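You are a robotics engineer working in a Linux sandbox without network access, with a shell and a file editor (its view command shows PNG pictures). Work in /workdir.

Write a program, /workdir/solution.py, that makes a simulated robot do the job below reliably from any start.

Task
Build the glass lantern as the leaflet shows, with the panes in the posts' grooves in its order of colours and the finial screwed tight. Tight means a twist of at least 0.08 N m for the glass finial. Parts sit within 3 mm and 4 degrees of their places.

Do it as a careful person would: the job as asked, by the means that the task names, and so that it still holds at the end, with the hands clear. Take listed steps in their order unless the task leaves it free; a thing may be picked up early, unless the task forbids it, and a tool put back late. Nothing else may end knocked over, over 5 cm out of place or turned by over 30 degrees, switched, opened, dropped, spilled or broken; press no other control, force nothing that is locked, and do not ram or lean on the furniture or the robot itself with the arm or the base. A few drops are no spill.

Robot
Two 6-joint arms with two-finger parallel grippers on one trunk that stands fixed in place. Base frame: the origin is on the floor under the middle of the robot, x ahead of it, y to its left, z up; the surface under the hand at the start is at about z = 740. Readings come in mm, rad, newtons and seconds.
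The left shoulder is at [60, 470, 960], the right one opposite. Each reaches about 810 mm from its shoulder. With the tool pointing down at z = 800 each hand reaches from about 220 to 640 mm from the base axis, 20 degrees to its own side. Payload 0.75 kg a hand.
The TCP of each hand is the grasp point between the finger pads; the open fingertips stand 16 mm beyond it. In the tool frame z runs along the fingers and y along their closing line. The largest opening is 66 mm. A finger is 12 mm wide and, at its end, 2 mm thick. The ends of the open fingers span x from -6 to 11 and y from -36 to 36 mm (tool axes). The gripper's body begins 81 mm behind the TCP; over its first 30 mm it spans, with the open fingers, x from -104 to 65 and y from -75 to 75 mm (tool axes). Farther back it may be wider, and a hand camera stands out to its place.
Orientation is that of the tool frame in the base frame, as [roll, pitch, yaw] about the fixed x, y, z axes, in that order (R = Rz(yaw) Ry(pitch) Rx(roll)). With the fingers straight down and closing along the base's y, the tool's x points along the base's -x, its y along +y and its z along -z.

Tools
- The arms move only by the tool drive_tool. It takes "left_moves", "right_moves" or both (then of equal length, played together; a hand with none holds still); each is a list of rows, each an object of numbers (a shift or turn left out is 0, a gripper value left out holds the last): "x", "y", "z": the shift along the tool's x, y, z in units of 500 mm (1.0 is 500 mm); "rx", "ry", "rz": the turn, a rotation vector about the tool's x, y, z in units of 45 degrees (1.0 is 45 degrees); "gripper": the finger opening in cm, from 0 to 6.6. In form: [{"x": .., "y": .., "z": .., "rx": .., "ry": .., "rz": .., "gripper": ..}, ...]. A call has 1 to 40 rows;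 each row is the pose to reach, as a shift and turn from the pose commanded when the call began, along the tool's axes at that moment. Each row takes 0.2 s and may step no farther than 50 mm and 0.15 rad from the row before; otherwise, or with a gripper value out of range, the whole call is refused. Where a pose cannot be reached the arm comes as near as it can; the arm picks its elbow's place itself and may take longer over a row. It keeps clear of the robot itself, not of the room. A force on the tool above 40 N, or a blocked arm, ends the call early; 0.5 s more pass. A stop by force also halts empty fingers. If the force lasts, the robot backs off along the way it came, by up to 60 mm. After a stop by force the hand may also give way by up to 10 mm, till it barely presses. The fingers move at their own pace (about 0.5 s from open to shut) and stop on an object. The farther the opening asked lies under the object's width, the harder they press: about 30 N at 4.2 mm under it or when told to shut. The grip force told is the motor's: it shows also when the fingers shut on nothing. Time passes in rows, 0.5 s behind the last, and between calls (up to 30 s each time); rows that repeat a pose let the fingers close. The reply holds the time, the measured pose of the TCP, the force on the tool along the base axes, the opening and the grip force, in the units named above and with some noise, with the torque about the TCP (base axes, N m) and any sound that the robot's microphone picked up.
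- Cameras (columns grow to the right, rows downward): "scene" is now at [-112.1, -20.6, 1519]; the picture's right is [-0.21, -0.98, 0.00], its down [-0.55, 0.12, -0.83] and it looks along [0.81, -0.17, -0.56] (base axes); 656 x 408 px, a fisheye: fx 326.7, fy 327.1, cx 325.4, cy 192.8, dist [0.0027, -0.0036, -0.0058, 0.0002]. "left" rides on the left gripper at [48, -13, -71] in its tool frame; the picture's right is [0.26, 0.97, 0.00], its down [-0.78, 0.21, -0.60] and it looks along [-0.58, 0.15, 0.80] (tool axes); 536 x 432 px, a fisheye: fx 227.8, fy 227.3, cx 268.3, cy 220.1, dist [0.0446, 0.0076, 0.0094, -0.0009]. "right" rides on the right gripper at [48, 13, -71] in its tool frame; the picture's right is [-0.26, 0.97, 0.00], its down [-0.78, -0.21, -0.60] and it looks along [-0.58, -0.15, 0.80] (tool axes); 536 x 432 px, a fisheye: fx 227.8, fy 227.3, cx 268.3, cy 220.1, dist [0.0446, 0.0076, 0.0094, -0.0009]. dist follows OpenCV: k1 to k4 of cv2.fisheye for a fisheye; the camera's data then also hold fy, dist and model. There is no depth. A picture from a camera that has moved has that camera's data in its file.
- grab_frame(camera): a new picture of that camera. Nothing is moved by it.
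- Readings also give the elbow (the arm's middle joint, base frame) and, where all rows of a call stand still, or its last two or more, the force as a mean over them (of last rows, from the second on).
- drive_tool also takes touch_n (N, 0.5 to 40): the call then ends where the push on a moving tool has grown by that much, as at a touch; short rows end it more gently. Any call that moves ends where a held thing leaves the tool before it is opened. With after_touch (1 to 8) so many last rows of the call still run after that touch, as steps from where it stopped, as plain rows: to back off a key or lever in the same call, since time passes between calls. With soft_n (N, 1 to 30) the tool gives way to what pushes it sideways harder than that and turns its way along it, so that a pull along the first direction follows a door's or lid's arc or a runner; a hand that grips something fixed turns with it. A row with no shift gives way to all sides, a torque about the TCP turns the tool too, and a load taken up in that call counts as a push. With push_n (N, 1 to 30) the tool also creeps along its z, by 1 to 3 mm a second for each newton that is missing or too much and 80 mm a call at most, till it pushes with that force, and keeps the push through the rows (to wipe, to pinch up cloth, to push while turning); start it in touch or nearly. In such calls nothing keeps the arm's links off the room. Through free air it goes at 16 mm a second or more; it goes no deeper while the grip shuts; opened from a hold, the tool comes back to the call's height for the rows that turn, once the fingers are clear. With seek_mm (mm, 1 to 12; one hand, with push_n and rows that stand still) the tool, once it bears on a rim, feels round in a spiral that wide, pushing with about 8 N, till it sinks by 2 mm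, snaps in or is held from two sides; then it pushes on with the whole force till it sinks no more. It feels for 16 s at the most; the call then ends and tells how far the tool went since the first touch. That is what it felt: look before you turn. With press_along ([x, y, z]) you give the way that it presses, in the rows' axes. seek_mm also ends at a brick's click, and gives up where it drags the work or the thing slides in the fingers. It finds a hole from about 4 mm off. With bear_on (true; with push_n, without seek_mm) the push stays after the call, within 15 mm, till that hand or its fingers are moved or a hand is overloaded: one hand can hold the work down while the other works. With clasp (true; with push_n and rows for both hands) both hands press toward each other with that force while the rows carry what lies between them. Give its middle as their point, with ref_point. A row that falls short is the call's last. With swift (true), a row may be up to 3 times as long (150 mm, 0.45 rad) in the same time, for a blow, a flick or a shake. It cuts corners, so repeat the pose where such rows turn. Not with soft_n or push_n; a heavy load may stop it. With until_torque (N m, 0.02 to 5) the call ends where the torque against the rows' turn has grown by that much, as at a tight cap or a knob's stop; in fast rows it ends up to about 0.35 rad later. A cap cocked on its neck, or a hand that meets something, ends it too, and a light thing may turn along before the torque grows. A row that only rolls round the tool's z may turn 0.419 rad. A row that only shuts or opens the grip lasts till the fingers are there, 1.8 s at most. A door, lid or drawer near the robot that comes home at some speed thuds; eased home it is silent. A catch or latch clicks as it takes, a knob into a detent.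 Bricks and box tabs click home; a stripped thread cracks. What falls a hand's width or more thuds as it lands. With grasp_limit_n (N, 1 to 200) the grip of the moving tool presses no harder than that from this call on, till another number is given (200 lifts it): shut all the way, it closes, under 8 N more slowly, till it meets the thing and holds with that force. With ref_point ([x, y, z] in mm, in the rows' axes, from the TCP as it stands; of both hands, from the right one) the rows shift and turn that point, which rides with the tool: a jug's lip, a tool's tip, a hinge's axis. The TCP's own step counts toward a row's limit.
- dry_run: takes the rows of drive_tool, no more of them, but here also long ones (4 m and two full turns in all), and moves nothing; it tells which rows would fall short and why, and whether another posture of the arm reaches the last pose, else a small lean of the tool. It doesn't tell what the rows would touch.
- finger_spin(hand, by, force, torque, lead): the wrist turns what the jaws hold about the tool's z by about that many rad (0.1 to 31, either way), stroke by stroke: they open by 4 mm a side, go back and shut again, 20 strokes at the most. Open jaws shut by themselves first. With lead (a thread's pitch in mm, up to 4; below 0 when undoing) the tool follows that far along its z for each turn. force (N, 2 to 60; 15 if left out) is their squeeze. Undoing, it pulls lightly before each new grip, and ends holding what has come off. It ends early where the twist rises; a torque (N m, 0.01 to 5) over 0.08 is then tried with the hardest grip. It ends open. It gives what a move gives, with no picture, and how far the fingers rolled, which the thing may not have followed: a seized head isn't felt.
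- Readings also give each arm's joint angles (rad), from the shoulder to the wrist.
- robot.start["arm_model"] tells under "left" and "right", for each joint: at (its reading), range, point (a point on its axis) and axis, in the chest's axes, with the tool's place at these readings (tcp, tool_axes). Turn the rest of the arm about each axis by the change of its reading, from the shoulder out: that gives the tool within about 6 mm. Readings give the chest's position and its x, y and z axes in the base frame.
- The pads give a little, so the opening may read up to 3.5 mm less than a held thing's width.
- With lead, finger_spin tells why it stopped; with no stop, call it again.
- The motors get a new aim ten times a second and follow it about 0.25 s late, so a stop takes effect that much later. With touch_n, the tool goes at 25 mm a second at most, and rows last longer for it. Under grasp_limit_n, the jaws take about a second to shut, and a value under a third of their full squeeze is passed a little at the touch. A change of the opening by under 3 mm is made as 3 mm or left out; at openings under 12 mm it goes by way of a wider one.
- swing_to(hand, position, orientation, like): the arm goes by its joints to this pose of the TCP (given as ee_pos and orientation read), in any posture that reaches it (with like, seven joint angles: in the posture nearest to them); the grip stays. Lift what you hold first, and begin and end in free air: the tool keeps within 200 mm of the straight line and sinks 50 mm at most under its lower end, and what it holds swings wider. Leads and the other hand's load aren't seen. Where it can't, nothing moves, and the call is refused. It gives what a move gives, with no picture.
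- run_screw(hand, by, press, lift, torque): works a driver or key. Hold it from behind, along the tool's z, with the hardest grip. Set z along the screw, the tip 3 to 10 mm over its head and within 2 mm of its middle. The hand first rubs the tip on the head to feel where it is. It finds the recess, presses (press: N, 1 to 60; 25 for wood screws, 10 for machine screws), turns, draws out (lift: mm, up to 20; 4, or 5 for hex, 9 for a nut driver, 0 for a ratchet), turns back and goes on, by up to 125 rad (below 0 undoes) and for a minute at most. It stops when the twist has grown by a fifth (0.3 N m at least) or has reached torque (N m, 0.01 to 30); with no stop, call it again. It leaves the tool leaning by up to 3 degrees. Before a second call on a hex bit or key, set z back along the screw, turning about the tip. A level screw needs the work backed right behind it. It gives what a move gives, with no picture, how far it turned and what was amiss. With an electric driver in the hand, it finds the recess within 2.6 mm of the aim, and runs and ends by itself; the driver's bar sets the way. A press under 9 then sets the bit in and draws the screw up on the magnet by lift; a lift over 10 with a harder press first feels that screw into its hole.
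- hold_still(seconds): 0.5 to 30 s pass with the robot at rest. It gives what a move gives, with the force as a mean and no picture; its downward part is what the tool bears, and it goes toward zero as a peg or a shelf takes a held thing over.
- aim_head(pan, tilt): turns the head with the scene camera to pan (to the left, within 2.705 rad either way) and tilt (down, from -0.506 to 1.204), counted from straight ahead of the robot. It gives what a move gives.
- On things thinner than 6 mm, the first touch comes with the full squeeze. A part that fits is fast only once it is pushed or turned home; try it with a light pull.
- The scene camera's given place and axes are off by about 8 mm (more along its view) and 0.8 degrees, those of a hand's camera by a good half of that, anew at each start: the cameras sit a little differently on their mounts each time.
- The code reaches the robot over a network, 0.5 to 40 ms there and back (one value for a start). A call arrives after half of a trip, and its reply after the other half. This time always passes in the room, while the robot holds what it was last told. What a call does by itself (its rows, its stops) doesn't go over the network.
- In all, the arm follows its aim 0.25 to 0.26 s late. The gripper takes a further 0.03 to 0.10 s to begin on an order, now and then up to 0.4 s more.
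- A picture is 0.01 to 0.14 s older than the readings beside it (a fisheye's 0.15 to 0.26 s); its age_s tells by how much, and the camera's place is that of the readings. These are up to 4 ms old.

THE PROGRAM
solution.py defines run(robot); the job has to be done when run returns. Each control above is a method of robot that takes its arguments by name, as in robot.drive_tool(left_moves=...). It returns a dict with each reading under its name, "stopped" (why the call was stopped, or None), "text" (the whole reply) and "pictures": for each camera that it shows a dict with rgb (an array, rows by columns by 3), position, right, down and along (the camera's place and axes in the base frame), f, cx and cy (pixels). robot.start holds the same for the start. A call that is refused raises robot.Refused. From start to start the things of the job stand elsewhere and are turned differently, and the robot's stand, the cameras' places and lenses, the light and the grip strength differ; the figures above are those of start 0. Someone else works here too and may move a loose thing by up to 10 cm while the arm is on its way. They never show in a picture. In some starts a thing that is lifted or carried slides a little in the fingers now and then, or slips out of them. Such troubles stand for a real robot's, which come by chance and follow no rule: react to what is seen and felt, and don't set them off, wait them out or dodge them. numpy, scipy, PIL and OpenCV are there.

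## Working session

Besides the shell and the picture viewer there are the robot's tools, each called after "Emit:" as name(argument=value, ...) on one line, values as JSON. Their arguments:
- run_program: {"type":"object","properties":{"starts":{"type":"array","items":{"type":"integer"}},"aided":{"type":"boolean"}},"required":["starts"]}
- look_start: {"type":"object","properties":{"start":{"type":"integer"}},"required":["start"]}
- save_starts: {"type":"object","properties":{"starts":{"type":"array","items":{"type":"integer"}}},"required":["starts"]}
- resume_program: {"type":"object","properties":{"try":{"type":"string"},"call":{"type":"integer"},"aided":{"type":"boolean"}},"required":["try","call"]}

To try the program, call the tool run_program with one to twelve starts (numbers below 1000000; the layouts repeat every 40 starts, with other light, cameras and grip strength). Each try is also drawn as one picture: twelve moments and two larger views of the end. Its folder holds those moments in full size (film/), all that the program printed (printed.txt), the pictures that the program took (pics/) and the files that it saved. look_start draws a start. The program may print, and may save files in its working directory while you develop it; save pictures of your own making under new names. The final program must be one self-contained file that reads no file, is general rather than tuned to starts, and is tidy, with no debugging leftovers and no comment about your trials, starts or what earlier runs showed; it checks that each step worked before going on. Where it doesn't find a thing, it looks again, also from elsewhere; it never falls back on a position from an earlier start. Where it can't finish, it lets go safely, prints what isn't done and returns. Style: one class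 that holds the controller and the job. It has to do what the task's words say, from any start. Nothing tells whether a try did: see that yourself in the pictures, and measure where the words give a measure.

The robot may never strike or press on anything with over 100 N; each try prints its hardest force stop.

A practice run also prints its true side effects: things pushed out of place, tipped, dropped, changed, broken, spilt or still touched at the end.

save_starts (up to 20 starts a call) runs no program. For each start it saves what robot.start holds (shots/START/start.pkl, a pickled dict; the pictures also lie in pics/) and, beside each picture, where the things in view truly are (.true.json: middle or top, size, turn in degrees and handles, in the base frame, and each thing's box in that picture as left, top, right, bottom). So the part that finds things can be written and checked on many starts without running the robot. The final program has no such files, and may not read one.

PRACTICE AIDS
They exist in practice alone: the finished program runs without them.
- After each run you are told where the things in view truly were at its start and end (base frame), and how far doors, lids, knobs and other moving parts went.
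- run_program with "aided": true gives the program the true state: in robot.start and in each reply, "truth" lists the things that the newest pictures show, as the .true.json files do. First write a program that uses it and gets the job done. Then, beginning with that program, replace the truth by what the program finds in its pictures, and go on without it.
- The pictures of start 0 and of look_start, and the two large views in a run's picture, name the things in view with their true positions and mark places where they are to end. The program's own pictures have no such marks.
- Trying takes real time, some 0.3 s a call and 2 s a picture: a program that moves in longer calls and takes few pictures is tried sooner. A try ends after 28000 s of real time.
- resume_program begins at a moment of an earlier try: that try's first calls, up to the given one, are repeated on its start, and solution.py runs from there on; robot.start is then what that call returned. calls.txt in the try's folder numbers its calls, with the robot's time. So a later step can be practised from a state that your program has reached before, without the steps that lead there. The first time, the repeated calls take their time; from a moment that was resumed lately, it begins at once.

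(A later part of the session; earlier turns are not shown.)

Emit:
run_program(starts=[532,533,534,535,536,537,538,539,540,541,542,543])

```text
start 532: the program ran to its end; ended at 737 s after 431 calls; force stops 0; side effects: none; picture: runs/051_start532/film.png
truly, at the start (base frame, mm): lantern plinth middle [481.0, 36.0, 755.0], turned 8.0 degrees; grooved corner post middle [569.0, 324.0, 812.0], turned -94.0 degrees; grooved corner post middle [565.0, 269.0, 812.0], turned -94.0 degrees; grooved corner post middle [560.0, 214.0, 812.0], turned -4.0 degrees; grooved corner post middle [556.0, 159.0, 812.0], turned 176.0 degrees; teal lantern pane middle [453.0, -112.0, 802.0], turned -65.0 degrees; yellow lantern pane middle [380.0, -146.0, 802.0], turned -65.0 degrees; red lantern pane middle [497.0, -215.0, 802.0], turned -65.0 degrees; blue lantern pane middle [428.0, -247.0, 802.0], turned -65.0 degrees; battery tea light middle [301.0, -118.0, 759.0], turned 82.0 degrees; lantern roof middle [315.0, 173.0, 765.0], turned 172.0 degrees; glass finial middle [583.0, -96.0, 754.0], turned -133.0 degrees; pane stand middle [439.0, -180.0, 753.0], turned -65.0 degrees; post stand middle [562.0, 242.0, 751.0], turned -94.0 degrees
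truly, at the end (base frame, mm): lantern plinth middle [301.0, 16.0, 755.0], turned 9.0 degrees; grooved corner post middle [252.0, 52.0, 815.0], turned -82.0 degrees; grooved corner post middle [265.0, -33.0, 814.0], turned 8.0 degrees; grooved corner post middle [350.0, -19.0, 814.0], turned 98.0 degrees; red lantern pane middle [259.0, 10.0, 820.0], turned -81.0 degrees; blue lantern pane middle [307.0, -26.0, 820.0], turned 8.0 degrees; lantern roof middle [301.0, 17.0, 896.0], turned -172.0 degrees; glass finial middle [301.0, 17.0, 929.0], turned 51.0 degrees
Setback: stopped in row 6 (left hand): the held thing left the tool; the commanded pose is now the measured one
Setback: the finial is not seen where it should be
The lantern is built.

start 533: the program ran to its end; ended at 563 s after 323 calls; force stops 0; side effects: none; picture: runs/051_start533/film.png
truly, at the start (base frame, mm): lantern plinth middle [372.0, 15.0, 755.0], turned 58.0 degrees; grooved corner post middle [526.0, 270.0, 812.0], turned -70.0 degrees; grooved corner post middle [545.0, 218.0, 812.0], turned -70.0 degrees; grooved corner post middle [565.0, 167.0, 812.0], turned 20.0 degrees; grooved corner post middle [584.0, 115.0, 812.0], turned -160.0 degrees; teal lantern pane middle [582.0, -164.0, 802.0], turned -95.0 degrees; yellow lantern pane middle [503.0, -157.0, 802.0], turned -95.0 degrees; red lantern pane middle [569.0, -275.0, 802.0], turned -95.0 degrees; blue lantern pane middle [493.0, -268.0, 802.0], turned -95.0 degrees; battery tea light middle [401.0, -248.0, 759.0], turned -136.0 degrees; lantern roof middle [379.0, 294.0, 765.0], turned 44.0 degrees; glass finial middle [326.0, -267.0, 754.0], turned 73.0 degrees; pane stand middle [536.0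, -216.0, 753.0], turned -95.0 degrees
truly, at the end (base frame, mm): lantern plinth middle [300.0, -11.0, 755.0], turned 105.0 degrees; grooved corner post middle [352.0, -42.0, 814.0], turned 105.0 degrees; grooved corner post middle [330.0, 41.0, 814.0], turned -165.0 degrees; grooved corner post middle [269.0, -64.0, 814.0], turned 15.0 degrees; grooved corner post middle [247.0, 19.0, 814.0], turned -75.0 degrees; teal lantern pane middle [530.0, -140.0, 742.0], turned 142.0 degrees; yellow lantern pane middle [372.0, -115.0, 778.0], turned -1.0 degrees; red lantern pane middle [602.0, -325.0, 742.0], turned -1.0 degrees; blue lantern pane middle [566.0, -132.0, 746.0], turned 159.0 degrees; battery tea light middle [300.0, -12.0, 783.0], turned -135.0 degrees; lantern roof middle [379.0, 294.0, 765.0], turned 44.0 degrees; glass finial middle [326.0, -267.0, 754.0], turned 73.0 degrees; pane stand middle [419.0, -321.0, 753.0], turned -87.0 degrees
Setback: the pane 1 is not seen where it should be
Setback: the pane 1 is not seen where it should be
Setback: the pane 1 is not seen where it should be
Setback: the pane 1 is not seen where it should be
Setback: the pane 1 is not seen where it should be
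Setback: the pane 1 is not seen where it should be
Not done: pane 0, pane 1, pane 2, pane 3, roof, finial

start 534: the program ran to its end; ended at 792 s after 481 calls; force stops 0; side effects: none; picture: runs/051_start534/film.png
truly, at the start (base frame, mm): lantern plinth middle [386.0, 87.0, 755.0], turned 81.0 degrees; grooved corner post middle [547.0, 337.0, 812.0], turned -83.0 degrees; grooved corner post middle [554.0, 283.0, 812.0], turned -83.0 degrees; grooved corner post middle [561.0, 228.0, 812.0], turned 7.0 degrees; grooved corner post middle [569.0, 174.0, 812.0], turned -173.0 degrees; teal lantern pane middle [565.0, -100.0, 802.0], turned -101.0 degrees; yellow lantern pane middle [487.0, -84.0, 802.0], turned -101.0 degrees; red lantern pane middle [540.0, -209.0, 802.0], turned -101.0 degrees; blue lantern pane middle [465.0, -194.0, 802.0], turned -101.0 degrees; battery tea light middle [647.0, -191.0, 759.0], turned 44.0 degrees; lantern roof middle [392.0, 324.0, 765.0], turned -44.0 degrees; glass finial middle [395.0, -78.0, 754.0], turned -9.0 degrees; pane stand middle [513.0, -147.0, 753.0], turned -101.0 degrees; post stand middle [558.0, 256.0, 751.0], turned -83.0 degrees
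truly, at the end (base frame, mm): lantern plinth middle [355.0, -51.0, 755.0], turned 90.0 degrees; grooved corner post middle [398.0, -8.0, 814.0], turned -180.0 degrees; grooved corner post middle [312.0, -8.0, 815.0], turned -90.0 degrees; grooved corner post middle [312.0, -94.0, 815.0], turned -1.0 degrees; grooved corner post middle [398.0, -94.0, 814.0], turned 88.0 degrees; teal lantern pane middle [355.0, -8.0, 820.0], turned 180.0 degrees; yellow lantern pane middle [312.0, -51.0, 820.0], turned -90.0 degrees; red lantern pane middle [355.0, -94.0, 820.0], turned 180.0 degrees; lantern roof middle [355.0, -51.0, 897.0], turned -1.0 degrees; glass finial middle [355.0, -51.0, 929.0], turned 71.0 degrees
Setback: the finial is not seen where it should be
The lantern is built.

start 535: the program ran to its end; ended at 705 s after 423 calls; force stops 0; side effects: none; picture: runs/051_start535/film.png
truly, at the start (base frame, mm): lantern plinth middle [368.0, 171.0, 755.0], turned -48.0 degrees; grooved corner post middle [569.0, 347.0, 812.0], turned -107.0 degrees; grooved corner post middle [553.0, 294.0, 812.0], turned -107.0 degrees; grooved corner post middle [537.0, 241.0, 812.0], turned -17.0 degrees; grooved corner post middle [521.0, 189.0, 812.0], turned 163.0 degrees; teal lantern pane middle [519.0, -98.0, 802.0], turned -86.0 degrees; yellow lantern pane middle [440.0, -104.0, 802.0], turned -86.0 degrees; red lantern pane middle [524.0, -210.0, 802.0], turned -86.0 degrees; blue lantern pane middle [448.0, -216.0, 802.0], turned -86.0 degrees; battery tea light middle [507.0, 99.0, 759.0], turned 131.0 degrees; lantern roof middle [348.0, 348.0, 765.0], turned 95.0 degrees; glass finial middle [484.0, 11.0, 754.0], turned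 88.0 degrees; pane stand middle [482.0, -157.0, 753.0], turned -86.0 degrees; post stand middle [545.0, 268.0, 751.0], turned -107.0 degrees
truly, at the end (base frame, mm): lantern plinth middle [320.0, -21.0, 755.0], turned -92.0 degrees; grooved corner post middle [279.0, 24.0, 814.0], turned -93.0 degrees; grooved corner post middle [276.0, -62.0, 814.0], turned -3.0 degrees; grooved corner post middle [361.0, -66.0, 814.0], turned 87.0 degrees; yellow lantern pane middle [277.0, -19.0, 820.0], turned -93.0 degrees; red lantern pane middle [318.0, -64.0, 820.0], turned -3.0 degrees; lantern roof middle [320.0, -21.0, 896.0], turned 176.0 degrees; glass finial middle [320.0, -21.0, 929.0], turned -38.0 degrees
The lantern is built.

start 536: the program ran to its end; ended at 827 s after 498 calls; force stops 0; side effects: none; picture: runs/051_start536/film.png
truly, at the start (base frame, mm): lantern plinth middle [365.0, -19.0, 755.0], turned 89.0 degrees; grooved corner post middle [627.0, 301.0, 812.0], turned -116.0 degrees; grooved corner post middle [603.0, 252.0, 812.0], turned -116.0 degrees; grooved corner post middle [579.0, 202.0, 812.0], turned -26.0 degrees; grooved corner post middle [554.0, 153.0, 812.0], turned 154.0 degrees; teal lantern pane middle [579.0, -122.0, 802.0], turned -85.0 degrees; yellow lantern pane middle [499.0, -128.0, 802.0], turned -85.0 degrees; red lantern pane middle [585.0, -234.0, 802.0], turned -85.0 degrees; blue lantern pane middle [508.0, -240.0, 802.0], turned -85.0 degrees; battery tea light middle [667.0, -189.0, 759.0], turned 117.0 degrees; lantern roof middle [386.0, 251.0, 765.0], turned -108.0 degrees; glass finial middle [637.0, 24.0, 754.0], turned -80.0 degrees; pane stand middle [542.0, -181.0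, 753.0], turned -85.0 degrees
truly, at the end (base frame, mm): lantern plinth middle [357.0, -47.0, 755.0], turned 90.0 degrees; grooved corner post middle [314.0, -4.0, 814.0], turned -92.0 degrees; grooved corner post middle [400.0, -4.0, 815.0], turned 178.0 degrees; grooved corner post middle [314.0, -89.0, 814.0], turned -2.0 degrees; grooved corner post middle [399.0, -90.0, 814.0], turned 89.0 degrees; yellow lantern pane middle [314.0, -47.0, 820.0], turned -90.0 degrees; red lantern pane middle [356.0, -90.0, 820.0], turned -1.0 degrees; lantern roof middle [357.0, -47.0, 896.0], turned -92.0 degrees; glass finial middle [357.0, -47.0, 929.0], turned 172.0 degrees
Setback: the finial is not seen where it should be
The lantern is built.

start 537: the program ran to its end; ended at 753 s after 445 calls; force stops 0; side effects: none; picture: runs/051_start537/film.png
truly, at the start (base frame, mm): lantern plinth middle [375.0, 114.0, 755.0], turned -115.0 degrees; grooved corner post middle [534.0, 370.0, 812.0], turned -81.0 degrees; grooved corner post middle [543.0, 315.0, 812.0], turned -81.0 degrees; grooved corner post middle [551.0, 261.0, 812.0], turned 9.0 degrees; grooved corner post middle [560.0, 207.0, 812.0], turned -171.0 degrees; teal lantern pane middle [588.0, -120.0, 802.0], turned -111.0 degrees; yellow lantern pane middle [514.0, -91.0, 802.0], turned -111.0 degrees; red lantern pane middle [545.0, -223.0, 802.0], turned -111.0 degrees; blue lantern pane middle [473.0, -195.0, 802.0], turned -111.0 degrees; battery tea light middle [596.0, 112.0, 759.0], turned -1.0 degrees; lantern roof middle [397.0, 339.0, 765.0], turned -161.0 degrees; glass finial middle [396.0, -54.0, 754.0], turned 35.0 degrees; post stand middle [547.0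, 288.0, 751.0], turned -81.0 degrees; pane stand middle [529.0, -157.0, 753.0], turned -111.0 degrees
truly, at the end (base frame, mm): lantern plinth middle [294.0, -24.0, 755.0], turned -90.0 degrees; grooved corner post middle [337.0, -67.0, 814.0], turned 89.0 degrees; grooved corner post middle [252.0, 20.0, 814.0], turned -91.0 degrees; grooved corner post middle [251.0, -66.0, 814.0], turned -1.0 degrees; yellow lantern pane middle [252.0, -23.0, 820.0], turned -91.0 degrees; red lantern pane middle [294.0, -66.0, 820.0], turned 179.0 degrees; lantern roof middle [294.0, -23.0, 896.0], turned -91.0 degrees; glass finial middle [294.0, -23.0, 929.0], turned -109.0 degrees
The lantern is built.

start 538: the program ran to its end; ended at 881 s after 494 calls; force stops 0; side effects: none; picture: runs/051_start538/film.png
truly, at the start (base frame, mm): lantern plinth middle [484.0, 50.0, 755.0], turned -92.0 degrees; grooved corner post middle [529.0, 334.0, 812.0], turned -109.0 degrees; grooved corner post middle [511.0, 282.0, 812.0], turned -109.0 degrees; grooved corner post middle [493.0, 229.0, 812.0], turned -19.0 degrees; grooved corner post middle [476.0, 177.0, 812.0], turned 161.0 degrees; teal lantern pane middle [685.0, -182.0, 802.0], turned -96.0 degrees; yellow lantern pane middle [605.0, -173.0, 802.0], turned -96.0 degrees; red lantern pane middle [669.0, -293.0, 802.0], turned -96.0 degrees; blue lantern pane middle [593.0, -285.0, 802.0], turned -96.0 degrees; battery tea light middle [434.0, -290.0, 759.0], turned 55.0 degrees; lantern roof middle [638.0, 48.0, 765.0], turned 82.0 degrees; glass finial middle [379.0, -29.0, 754.0], turned -109.0 degrees; post stand middle [502.0, 256.0, 751.0], turned -109.0 degrees
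truly, at the end (base frame, mm): lantern plinth middle [411.0, -77.0, 755.0], turned -89.0 degrees; grooved corner post middle [369.0, -121.0, 814.0], turned 1.0 degrees; grooved corner post middle [367.0, -35.0, 814.0], turned -90.0 degrees; grooved corner post middle [455.0, -120.0, 814.0], turned 91.0 degrees; red lantern pane middle [368.0, -79.0, 820.0], turned -89.0 degrees; blue lantern pane middle [412.0, -121.0, 820.0], turned -179.0 degrees; lantern roof middle [411.0, -78.0, 896.0], turned 91.0 degrees; glass finial middle [411.0, -78.0, 929.0], turned 71.0 degrees; post stand middle [502.0, 256.0, 751.0], turned -109.0 degrees
The lantern is built.

start 539: the program ran to its end; ended at 679 s after 419 calls; force stops 0; side effects: none; picture: runs/051_start539/film.png
truly, at the start (base frame, mm): lantern plinth middle [402.0, 6.0, 755.0], turned -178.0 degrees; grooved corner post middle [631.0, 182.0, 812.0], turned -105.0 degrees; grooved corner post middle [616.0, 129.0, 812.0], turned -105.0 degrees; grooved corner post middle [602.0, 76.0, 812.0], turned -15.0 degrees; grooved corner post middle [587.0, 23.0, 812.0], turned 165.0 degrees; teal lantern pane middle [519.0, -203.0, 802.0], turned -88.0 degrees; yellow lantern pane middle [439.0, -206.0, 802.0], turned -88.0 degrees; red lantern pane middle [519.0, -315.0, 802.0], turned -88.0 degrees; blue lantern pane middle [443.0, -318.0, 802.0], turned -88.0 degrees; battery tea light middle [488.0, 181.0, 759.0], turned 75.0 degrees; lantern roof middle [369.0, 156.0, 765.0], turned -171.0 degrees; glass finial middle [389.0, -110.0, 754.0], turned -89.0 degrees; pane stand middle [479.0, -261.0, 753.0], turned -88.0 degrees; post stand middle [609.0, 103.0, 751.0], turned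 -105.0 degrees
truly, at the end (base frame, mm): lantern plinth middle [353.0, -34.0, 755.0], turned 178.0 degrees; grooved corner post middle [312.0, 10.0, 814.0], turned -93.0 degrees; grooved corner post middle [308.0, -76.0, 814.0], turned -4.0 degrees; grooved corner post middle [394.0, -79.0, 814.0], turned 86.0 degrees; teal lantern pane middle [351.0, -77.0, 820.0], turned 177.0 degrees; blue lantern pane middle [310.0, -33.0, 820.0], turned -93.0 degrees; lantern roof middle [353.0, -34.0, 896.0], turned -94.0 degrees; glass finial middle [353.0, -34.0, 929.0], turned 162.0 degrees; pane stand middle [479.0, -261.0, 753.0], turned -88.0 degrees
The lantern is built.

start 540: the program ran to its end; ended at 758 s after 456 calls; force stops 0; side effects: none; picture: runs/051_start540/film.png
truly, at the start (base frame, mm): lantern plinth middle [339.0, -254.0, 755.0], turned 174.0 degrees; grooved corner post middle [557.0, 286.0, 812.0], turned -117.0 degrees; grooved corner post middle [532.0, 237.0, 812.0], turned -117.0 degrees; grooved corner post middle [506.0, 188.0, 812.0], turned -27.0 degrees; grooved corner post middle [481.0, 139.0, 812.0], turned 153.0 degrees; teal lantern pane middle [545.0, -65.0, 802.0], turned -95.0 degrees; yellow lantern pane middle [465.0, -58.0, 802.0], turned -95.0 degrees; red lantern pane middle [531.0, -176.0, 802.0], turned -95.0 degrees; blue lantern pane middle [455.0, -169.0, 802.0], turned -95.0 degrees; battery tea light middle [291.0, -48.0, 759.0], turned 105.0 degrees; lantern roof middle [354.0, 156.0, 765.0], turned -174.0 degrees; post stand middle [519.0, 213.0, 751.0], turned -117.0 degrees; pane stand middle [498.0, -117.0, 753.0], turned -95.0 degrees
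truly, at the end (base frame, mm): lantern plinth middle [294.0, -35.0, 755.0], turned 179.0 degrees; grooved corner post middle [252.0, 9.0, 814.0], turned -93.0 degrees; grooved corner post middle [338.0, 6.0, 814.0], turned 178.0 degrees; grooved corner post middle [250.0, -77.0, 814.0], turned -3.0 degrees; grooved corner post middle [336.0, -80.0, 814.0], turned 87.0 degrees; yellow lantern pane middle [251.0, -34.0, 820.0], turned -92.0 degrees; red lantern pane middle [292.0, -78.0, 820.0], turned 178.0 degrees; lantern roof middle [294.0, -35.0, 896.0], turned 177.0 degrees; glass finial middle [294.0, -35.0, 929.0], turned -76.0 degrees
The lantern is built.

start 541: the program ran to its end; ended at 661 s after 402 calls; force stops 0; side effects: none; picture: runs/051_start541/film.png
truly, at the start (base frame, mm): lantern plinth middle [464.0, 67.0, 755.0], turned -3.0 degrees; grooved corner post middle [589.0, 344.0, 812.0], turned -91.0 degrees; grooved corner post middle [588.0, 289.0, 812.0], turned -91.0 degrees; grooved corner post middle [588.0, 234.0, 812.0], turned -1.0 degrees; grooved corner post middle [587.0, 179.0, 812.0], turned 179.0 degrees; teal lantern pane middle [594.0, -146.0, 802.0], turned -106.0 degrees; yellow lantern pane middle [517.0, -124.0, 802.0], turned -106.0 degrees; red lantern pane middle [559.0, -253.0, 802.0], turned -106.0 degrees; blue lantern pane middle [486.0, -231.0, 802.0], turned -106.0 degrees; battery tea light middle [285.0, -48.0, 759.0], turned 108.0 degrees; lantern roof middle [395.0, 286.0, 765.0], turned -1.0 degrees; glass finial middle [367.0, -202.0, 754.0], turned -168.0 degrees; post stand middle [588.0, 261.0, 751.0], turned -91.0 degrees; pane stand middle [538.0, -188.0, 753.0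], turned -106.0 degrees; lantern leaflet middle [782.0, 53.0, 873.0], turned -101.0 degrees
truly, at the end (base frame, mm): lantern plinth middle [309.0, -32.0, 755.0], turned -9.0 degrees; grooved corner post middle [274.0, 17.0, 814.0], turned -101.0 degrees; grooved corner post middle [359.0, 4.0, 815.0], turned 170.0 degrees; grooved corner post middle [260.0, -67.0, 814.0], turned -11.0 degrees; grooved corner post middle [345.0, -81.0, 814.0], turned 80.0 degrees; yellow lantern pane middle [267.0, -25.0, 820.0], turned -99.0 degrees; red lantern pane middle [302.0, -74.0, 820.0], turned 171.0 degrees; lantern roof middle [309.0, -32.0, 896.0], turned -11.0 degrees; glass finial middle [309.0, -32.0, 929.0], turned 71.0 degrees
The lantern is built.

start 542: the program ran to its end; ended at 702 s after 414 calls; force stops 0; side effects: none; picture: runs/051_start542/film.png
truly, at the start (base frame, mm): lantern plinth middle [451.0, 57.0, 755.0], turned -43.0 degrees; grooved corner post middle [526.0, 363.0, 812.0], turned -98.0 degrees; grooved corner post middle [518.0, 308.0, 812.0], turned -98.0 degrees; grooved corner post middle [510.0, 254.0, 812.0], turned -8.0 degrees; grooved corner post middle [502.0, 200.0, 812.0], turned 172.0 degrees; teal lantern pane middle [460.0, -157.0, 802.0], turned -97.0 degrees; yellow lantern pane middle [380.0, -148.0, 802.0], turned -97.0 degrees; red lantern pane middle [443.0, -268.0, 802.0], turned -97.0 degrees; blue lantern pane middle [367.0, -259.0, 802.0], turned -97.0 degrees; battery tea light middle [298.0, -291.0, 759.0], turned 85.0 degrees; lantern roof middle [364.0, 301.0, 765.0], turned 87.0 degrees; glass finial middle [561.0, -143.0, 754.0], turned -62.0 degrees; pane stand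 middle [412.0, -208.0, 753.0], turned -97.0 degrees; post stand middle [514.0, 281.0, 751.0], turned -98.0 degrees
truly, at the end (base frame, mm): lantern plinth middle [318.0, -15.0, 755.0], turned -70.0 degrees; grooved corner post middle [263.0, 10.0, 814.0], turned -72.0 degrees; grooved corner post middle [344.0, 40.0, 814.0], turned -161.0 degrees; grooved corner post middle [293.0, -71.0, 814.0], turned 20.0 degrees; grooved corner post middle [373.0, -41.0, 814.0], turned 109.0 degrees; teal lantern pane middle [278.0, -30.0, 820.0], turned -71.0 degrees; yellow lantern pane middle [332.0, -56.0, 820.0], turned -161.0 degrees; lantern roof middle [318.0, -16.0, 896.0], turned 109.0 degrees; glass finial middle [318.0, -16.0, 929.0], turned 46.0 degrees; pane stand middle [411.0, -208.0, 753.0], turned -97.0 degrees; post stand middle [513.0, 282.0, 751.0], turned -98.0 degrees
The lantern is built.

start 543: the program ran to its end; ended at 724 s after 435 calls; force stops 0; side effects: none; picture: runs/051_start543/film.png
truly, at the start (base frame, mm): lantern plinth middle [372.0, -79.0, 755.0], turned 8.0 degrees; grooved corner post middle [590.0, 235.0, 812.0], turned -108.0 degrees; grooved corner post middle [574.0, 183.0, 812.0], turned -108.0 degrees; grooved corner post middle [557.0, 130.0, 812.0], turned -18.0 degrees; grooved corner post middle [541.0, 78.0, 812.0], turned 162.0 degrees; teal lantern pane middle [622.0, -244.0, 802.0], turned -107.0 degrees; yellow lantern pane middle [546.0, -221.0, 802.0], turned -107.0 degrees; red lantern pane middle [587.0, -350.0, 802.0], turned -107.0 degrees; blue lantern pane middle [514.0, -328.0, 802.0], turned -107.0 degrees; battery tea light middle [624.0, -86.0, 759.0], turned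 -40.0 degrees; lantern roof middle [403.0, 131.0, 765.0], turned 177.0 degrees; glass finial middle [433.0, -276.0, 754.0], turned 120.0 degrees
truly, at the end (base frame, mm): lantern plinth middle [353.0, -34.0, 755.0], turned -2.0 degrees; grooved corner post middle [311.0, 10.0, 814.0], turned -93.0 degrees; grooved corner post middle [397.0, 7.0, 814.0], turned 178.0 degrees; grooved corner post middle [308.0, -76.0, 814.0], turned -3.0 degrees; grooved corner post middle [394.0, -79.0, 815.0], turned 88.0 degrees; teal lantern pane middle [355.0, 8.0, 820.0], turned 178.0 degrees; yellow lantern pane middle [310.0, -33.0, 820.0], turned -92.0 degrees; red lantern pane middle [351.0, -77.0, 820.0], turned 178.0 degrees; lantern roof middle [353.0, -35.0, 896.0], turned 87.0 degrees; glass finial middle [353.0, -35.0, 929.0], turned -82.0 degrees
Setback: the finial is not seen where it should be
The lantern is built.
```

View /workdir/runs/051_start533/film.png

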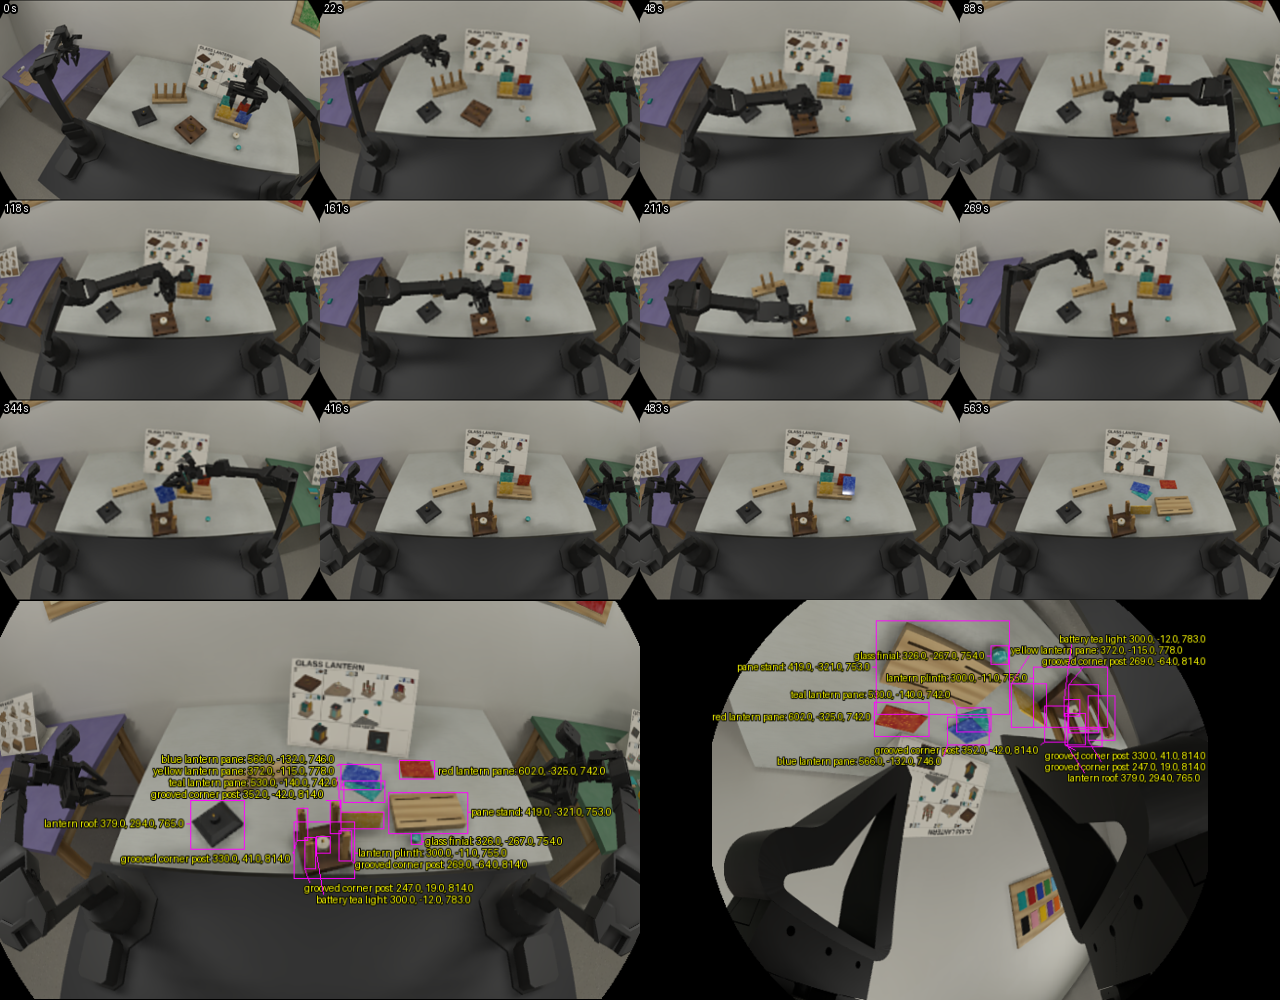

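```bash
cd /workdir; ls runs/051_start533/pics | wc -l; ls runs/051_start533/pics | head -30; cut -c1-170 runs/051_start533/calls.txt | head -70
```

```text
290
000_left.json
000_left.png
000_right.json
000_right.png
000_scene.json
000_scene.png
005_scene.json
005_scene.png
006_left.json
006_left.png
007_right.json
007_right.png
010_right.json
010_right.png
014_left.json
014_left.png
016_left.json
016_left.png
019_left.json
019_left.png
021_left.json
021_left.png
023_left.json
023_left.png
027_left.json
027_left.png
029_left.json
029_left.png
036_left.json
036_left.png
1 2.5 s drive_tool
2 6.3 s drive_tool
3 7.5 s aim_head
4 7.5 s grab_frame
5 8.8 s grab_frame
6 9.2 s grab_frame
7 13.6 s drive_tool
8 13.6 s grab_frame
9 18.1 s drive_tool
10 22.3 s drive_tool
11 22.3 s grab_frame
12 25.3 s drive_tool
13 25.3 s grab_frame
14 31.4 s drive_tool
15 31.4 s grab_frame
16 33.6 s drive_tool
17 33.6 s grab_frame
18 35.3 s drive_tool
19 35.3 s grab_frame
20 36.8 s drive_tool
21 38.9 s drive_tool
22 38.9 s grab_frame
23 41.1 s drive_tool
24 41.1 s grab_frame
25 42.7 s drive_tool
26 44.4 s drive_tool
27 46.2 s drive_tool
28 48.1 s drive_tool
29 48.1 s grab_frame
30 55.6 s drive_tool
31 59.0 s drive_tool
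32 59.0 s grab_frame
33 61.2 s drive_tool
34 61.2 s grab_frame
35 62.9 s drive_tool
36 62.9 s grab_frame
37 64.0 s drive_tool
38 64.0 s grab_frame
39 65.5 s drive_tool
40 67.8 s drive_tool
41 67.8 s grab_frame
42 70.2 s drive_tool
43 70.2 s grab_frame
44 71.6 s drive_tool
45 71.6 s grab_frame
46 72.7 s drive_tool
47 72.7 s grab_frame
48 81.5 s drive_tool
49 82.6 s drive_tool
50 82.6 s grab_frame
51 84.6 s drive_tool
52 85.9 s drive_tool
53 87.8 s drive_tool
54 87.8 s grab_frame
55 95.0 s drive_tool
56 100.8 s drive_tool
57 100.8 s grab_frame
58 103.0 s drive_tool
59 103.0 s grab_frame
60 104.7 s drive_tool
61 104.7 s grab_frame
62 105.8 s drive_tool
63 105.8 s grab_frame
64 107.0 s drive_tool
65 107.0 s grab_frame
66 108.5 s drive_tool
67 110.8 s drive_tool
68 110.8 s grab_frame
69 118.3 s drive_tool
70 118.3 s grab_frame
```

```bash
cd /workdir; cat dev/montage.py; ls runs/051_start533/pics | grep png | tr '\n' ' ' | cut -c1-3000; sed -n 150,330p runs/051_start533/calls.txt | awk '{printf "%s:%s:%s ", $1,$2,substr($4,1,2)}'
```

```text
import sys, cv2, numpy as np
def montage(ims, cols, out, scale=1.0):
    h=max(i.shape[0] for i in ims); w=max(i.shape[1] for i in ims)
    rows=(len(ims)+cols-1)//cols
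    M=np.zeros((rows*h,cols*w,3),np.uint8)
    for k,i in enumerate(ims):
        M[k//cols*h:k//cols*h+i.shape[0],k%cols*w:k%cols*w+i.shape[1]]=i
    if scale!=1: M=cv2.resize(M,None,fx=scale,fy=scale,interpolation=cv2.INTER_CUBIC if scale>1 else cv2.INTER_AREA)
    cv2.imwrite(out,M)
if __name__=='__main__':
    out=sys.argv[1]; cols=int(sys.argv[2]); sc=float(sys.argv[3])
    montage([cv2.imread(f) for f in sys.argv[4:]],cols,out,sc)
000_left.png 000_right.png 000_scene.png 005_scene.png 006_left.png 007_right.png 010_right.png 014_left.png 016_left.png 019_left.png 021_left.png 023_left.png 027_left.png 029_left.png 036_left.png 040_right.png 043_right.png 045_right.png 047_right.png 051_right.png 053_right.png 055_right.png 057_right.png 061_right.png 066_right.png 071_left.png 073_left.png 075_left.png 077_left.png 080_left.png 083_left.png 086_left.png 088_left.png 090_left.png 094_left.png 096_left.png 097_left.png 100_left.png 102_left.png 106_left.png 108_left.png 109_left.png 112_left.png 114_left.png 118_left.png 123_left.png 125_left.png 127_left.png 129_left.png 131_left.png 135_left.png 137_left.png 139_left.png 141_left.png 145_left.png 149_left.png 152_left.png 154_left.png 156_left.png 159_left.png 162_left.png 164_left.png 166_left.png 168_left.png 173_left.png 175_left.png 177_left.png 179_left.png 181_left.png 184_left.png 188_left.png 190_left.png 192_left.png 194_left.png 198_left.png 202_left.png 206_right.png 208_right.png 210_right.png 213_right.png 215_right.png 217_right.png 220_right.png 222_right.png 224_right.png 226_right.png 228_right.png 231_right.png 233_right.png 235_right.png 237_right.png 239_right.png 242_right.png 246_scene.png 247_left.png 248_right.png 250_right.png 252_right.png 254_right.png 257_right.png 259_right.png 261_right.png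 263_right.png 265_right.png 267_right.png 272_scene.png 273_left.png 274_right.png 276_right.png 278_right.png 286_scene.png 287_left.png 288_right.png 290_right.png 292_right.png 294_right.png 296_right.png 300_scene.png 301_left.png 302_right.png 304_right.png 306_right.png 308_right.png 310_right.png 314_scene.png 315_left.png 316_right.png 318_right.png 320_right.png 322_right.png 326_scene.png 327_left.png 328_right.png 330_right.png 332_right.png 334_right.png 336_right.png 338_right.png 341_right.png 344_right.png 346_right.png 348_right.png 350_right.png 352_right.png 354_right.png 
150:264.7:gr 151:266.5:dr 152:266.5:gr 153:267.7:dr 154:267.7:gr 155:268.9:dr 156:268.9:gr 157:270.1:dr 158:271.4:dr 159:273.5:dr 160:273.5:gr 161:278.6:dr 162:278.6:gr 163:280.6:dr 164:280.6:gr 165:281.9:dr 166:281.9:gr 167:290.8:dr 168:292.1:dr 169:292.1:gr 170:297.4:dr 171:299.1:dr 172:301.0:dr 173:301.0:gr 174:307.5:dr 175:310.9:dr 176:310.9:gr 177:313.1:dr 178:313.1:gr 179:314.8:dr 180:314.8:gr 181:316.4:dr 182:318.5:dr 183:318.5:gr 184:321.4:dr 185:321.4:gr 186:323.1:dr 187:323.1:gr 188:325.0:dr 189:325.0:gr 190:331.1:dr 191:331.1:gr 192:335.4:dr 193:335.4:gr 194:340.1:dr 195:340.1:gr 196:341.6:dr 197:341.6:gr 198:343.9:dr 199:343.9:gr 200:345.3:dr 201:345.3:gr 202:347.1:dr 203:347.1:gr 204:352.8:dr 205:352.8:gr 206:357.3:dr 207:357.3:gr 208:362.7:dr 209:362.7:gr 210:364.1:dr 211:366.0:dr 212:369.9:dr 213:370.0:gr 214:370.2:gr 215:370.4:gr 216:380.7:dr 217:380.7:gr 218:382.3:dr 219:382.3:gr 220:384.4:dr 221:384.4:gr 222:390.6:dr 223:390.6:gr 224:394.9:dr 225:394.9:gr 226:399.2:dr 227:399.2:gr 228:400.7:dr 229:400.7:gr 230:402.7:dr 231:402.7:gr 232:405.4:dr 233:405.4:gr 234:406.8:dr 235:410.4:dr 236:415.5:dr 237:415.5:gr 238:415.7:gr 239:415.8:gr 240:423.6:dr 241:423.6:gr 242:424.9:dr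 243:424.9:gr 244:428.6:dr 245:429.9:dr 246:431.8:dr 247:433.1:dr 248:434.6:dr 249:438.4:dr 250:438.4:gr 251:438.6:gr 252:438.7:gr 253:443.2:dr 254:443.2:gr 255:446.0:dr 256:446.0:gr 257:451.5:dr 258:451.5:gr 259:453.9:dr 260:453.9:gr 261:455.5:dr 262:457.0:dr 263:461.1:dr 264:461.1:gr 265:461.4:gr 266:461.5:gr 267:466.4:dr 268:466.4:gr 269:469.1:dr 270:469.1:gr 271:473.6:dr 272:473.6:gr 273:475.9:dr 274:475.9:gr 275:477.5:dr 276:479.0:dr 277:482.8:dr 278:482.8:gr 279:483.0:gr 280:483.2:gr 281:488.1:dr 282:488.1:gr 283:490.8:dr 284:490.8:gr 285:496.5:dr 286:496.5:gr 287:498.1:dr 288:499.6:dr 289:503.4:dr 290:503.4:gr 291:503.6:gr 292:503.8:gr 293:508.7:dr 294:508.7:gr 295:511.4:dr 296:511.4:gr 297:515.5:dr 298:515.5:gr 299:517.8:dr 300:517.8:gr 301:519.5:dr 302:519.5:gr 303:521.1:dr 304:527.0:dr 305:527.0:gr 306:529.9:dr 307:529.9:gr 308:533.3:dr 309:533.3:gr 310:535.9:dr 311:535.9:gr 312:541.5:dr 313:541.5:gr 314:546.1:dr 315:546.1:gr 316:549.4:dr 317:549.4:gr 318:553.4:dr 319:554.7:dr 320:556.6:dr 321:558.0:dr 322:559.5:dr 323:563.0:dr 
```

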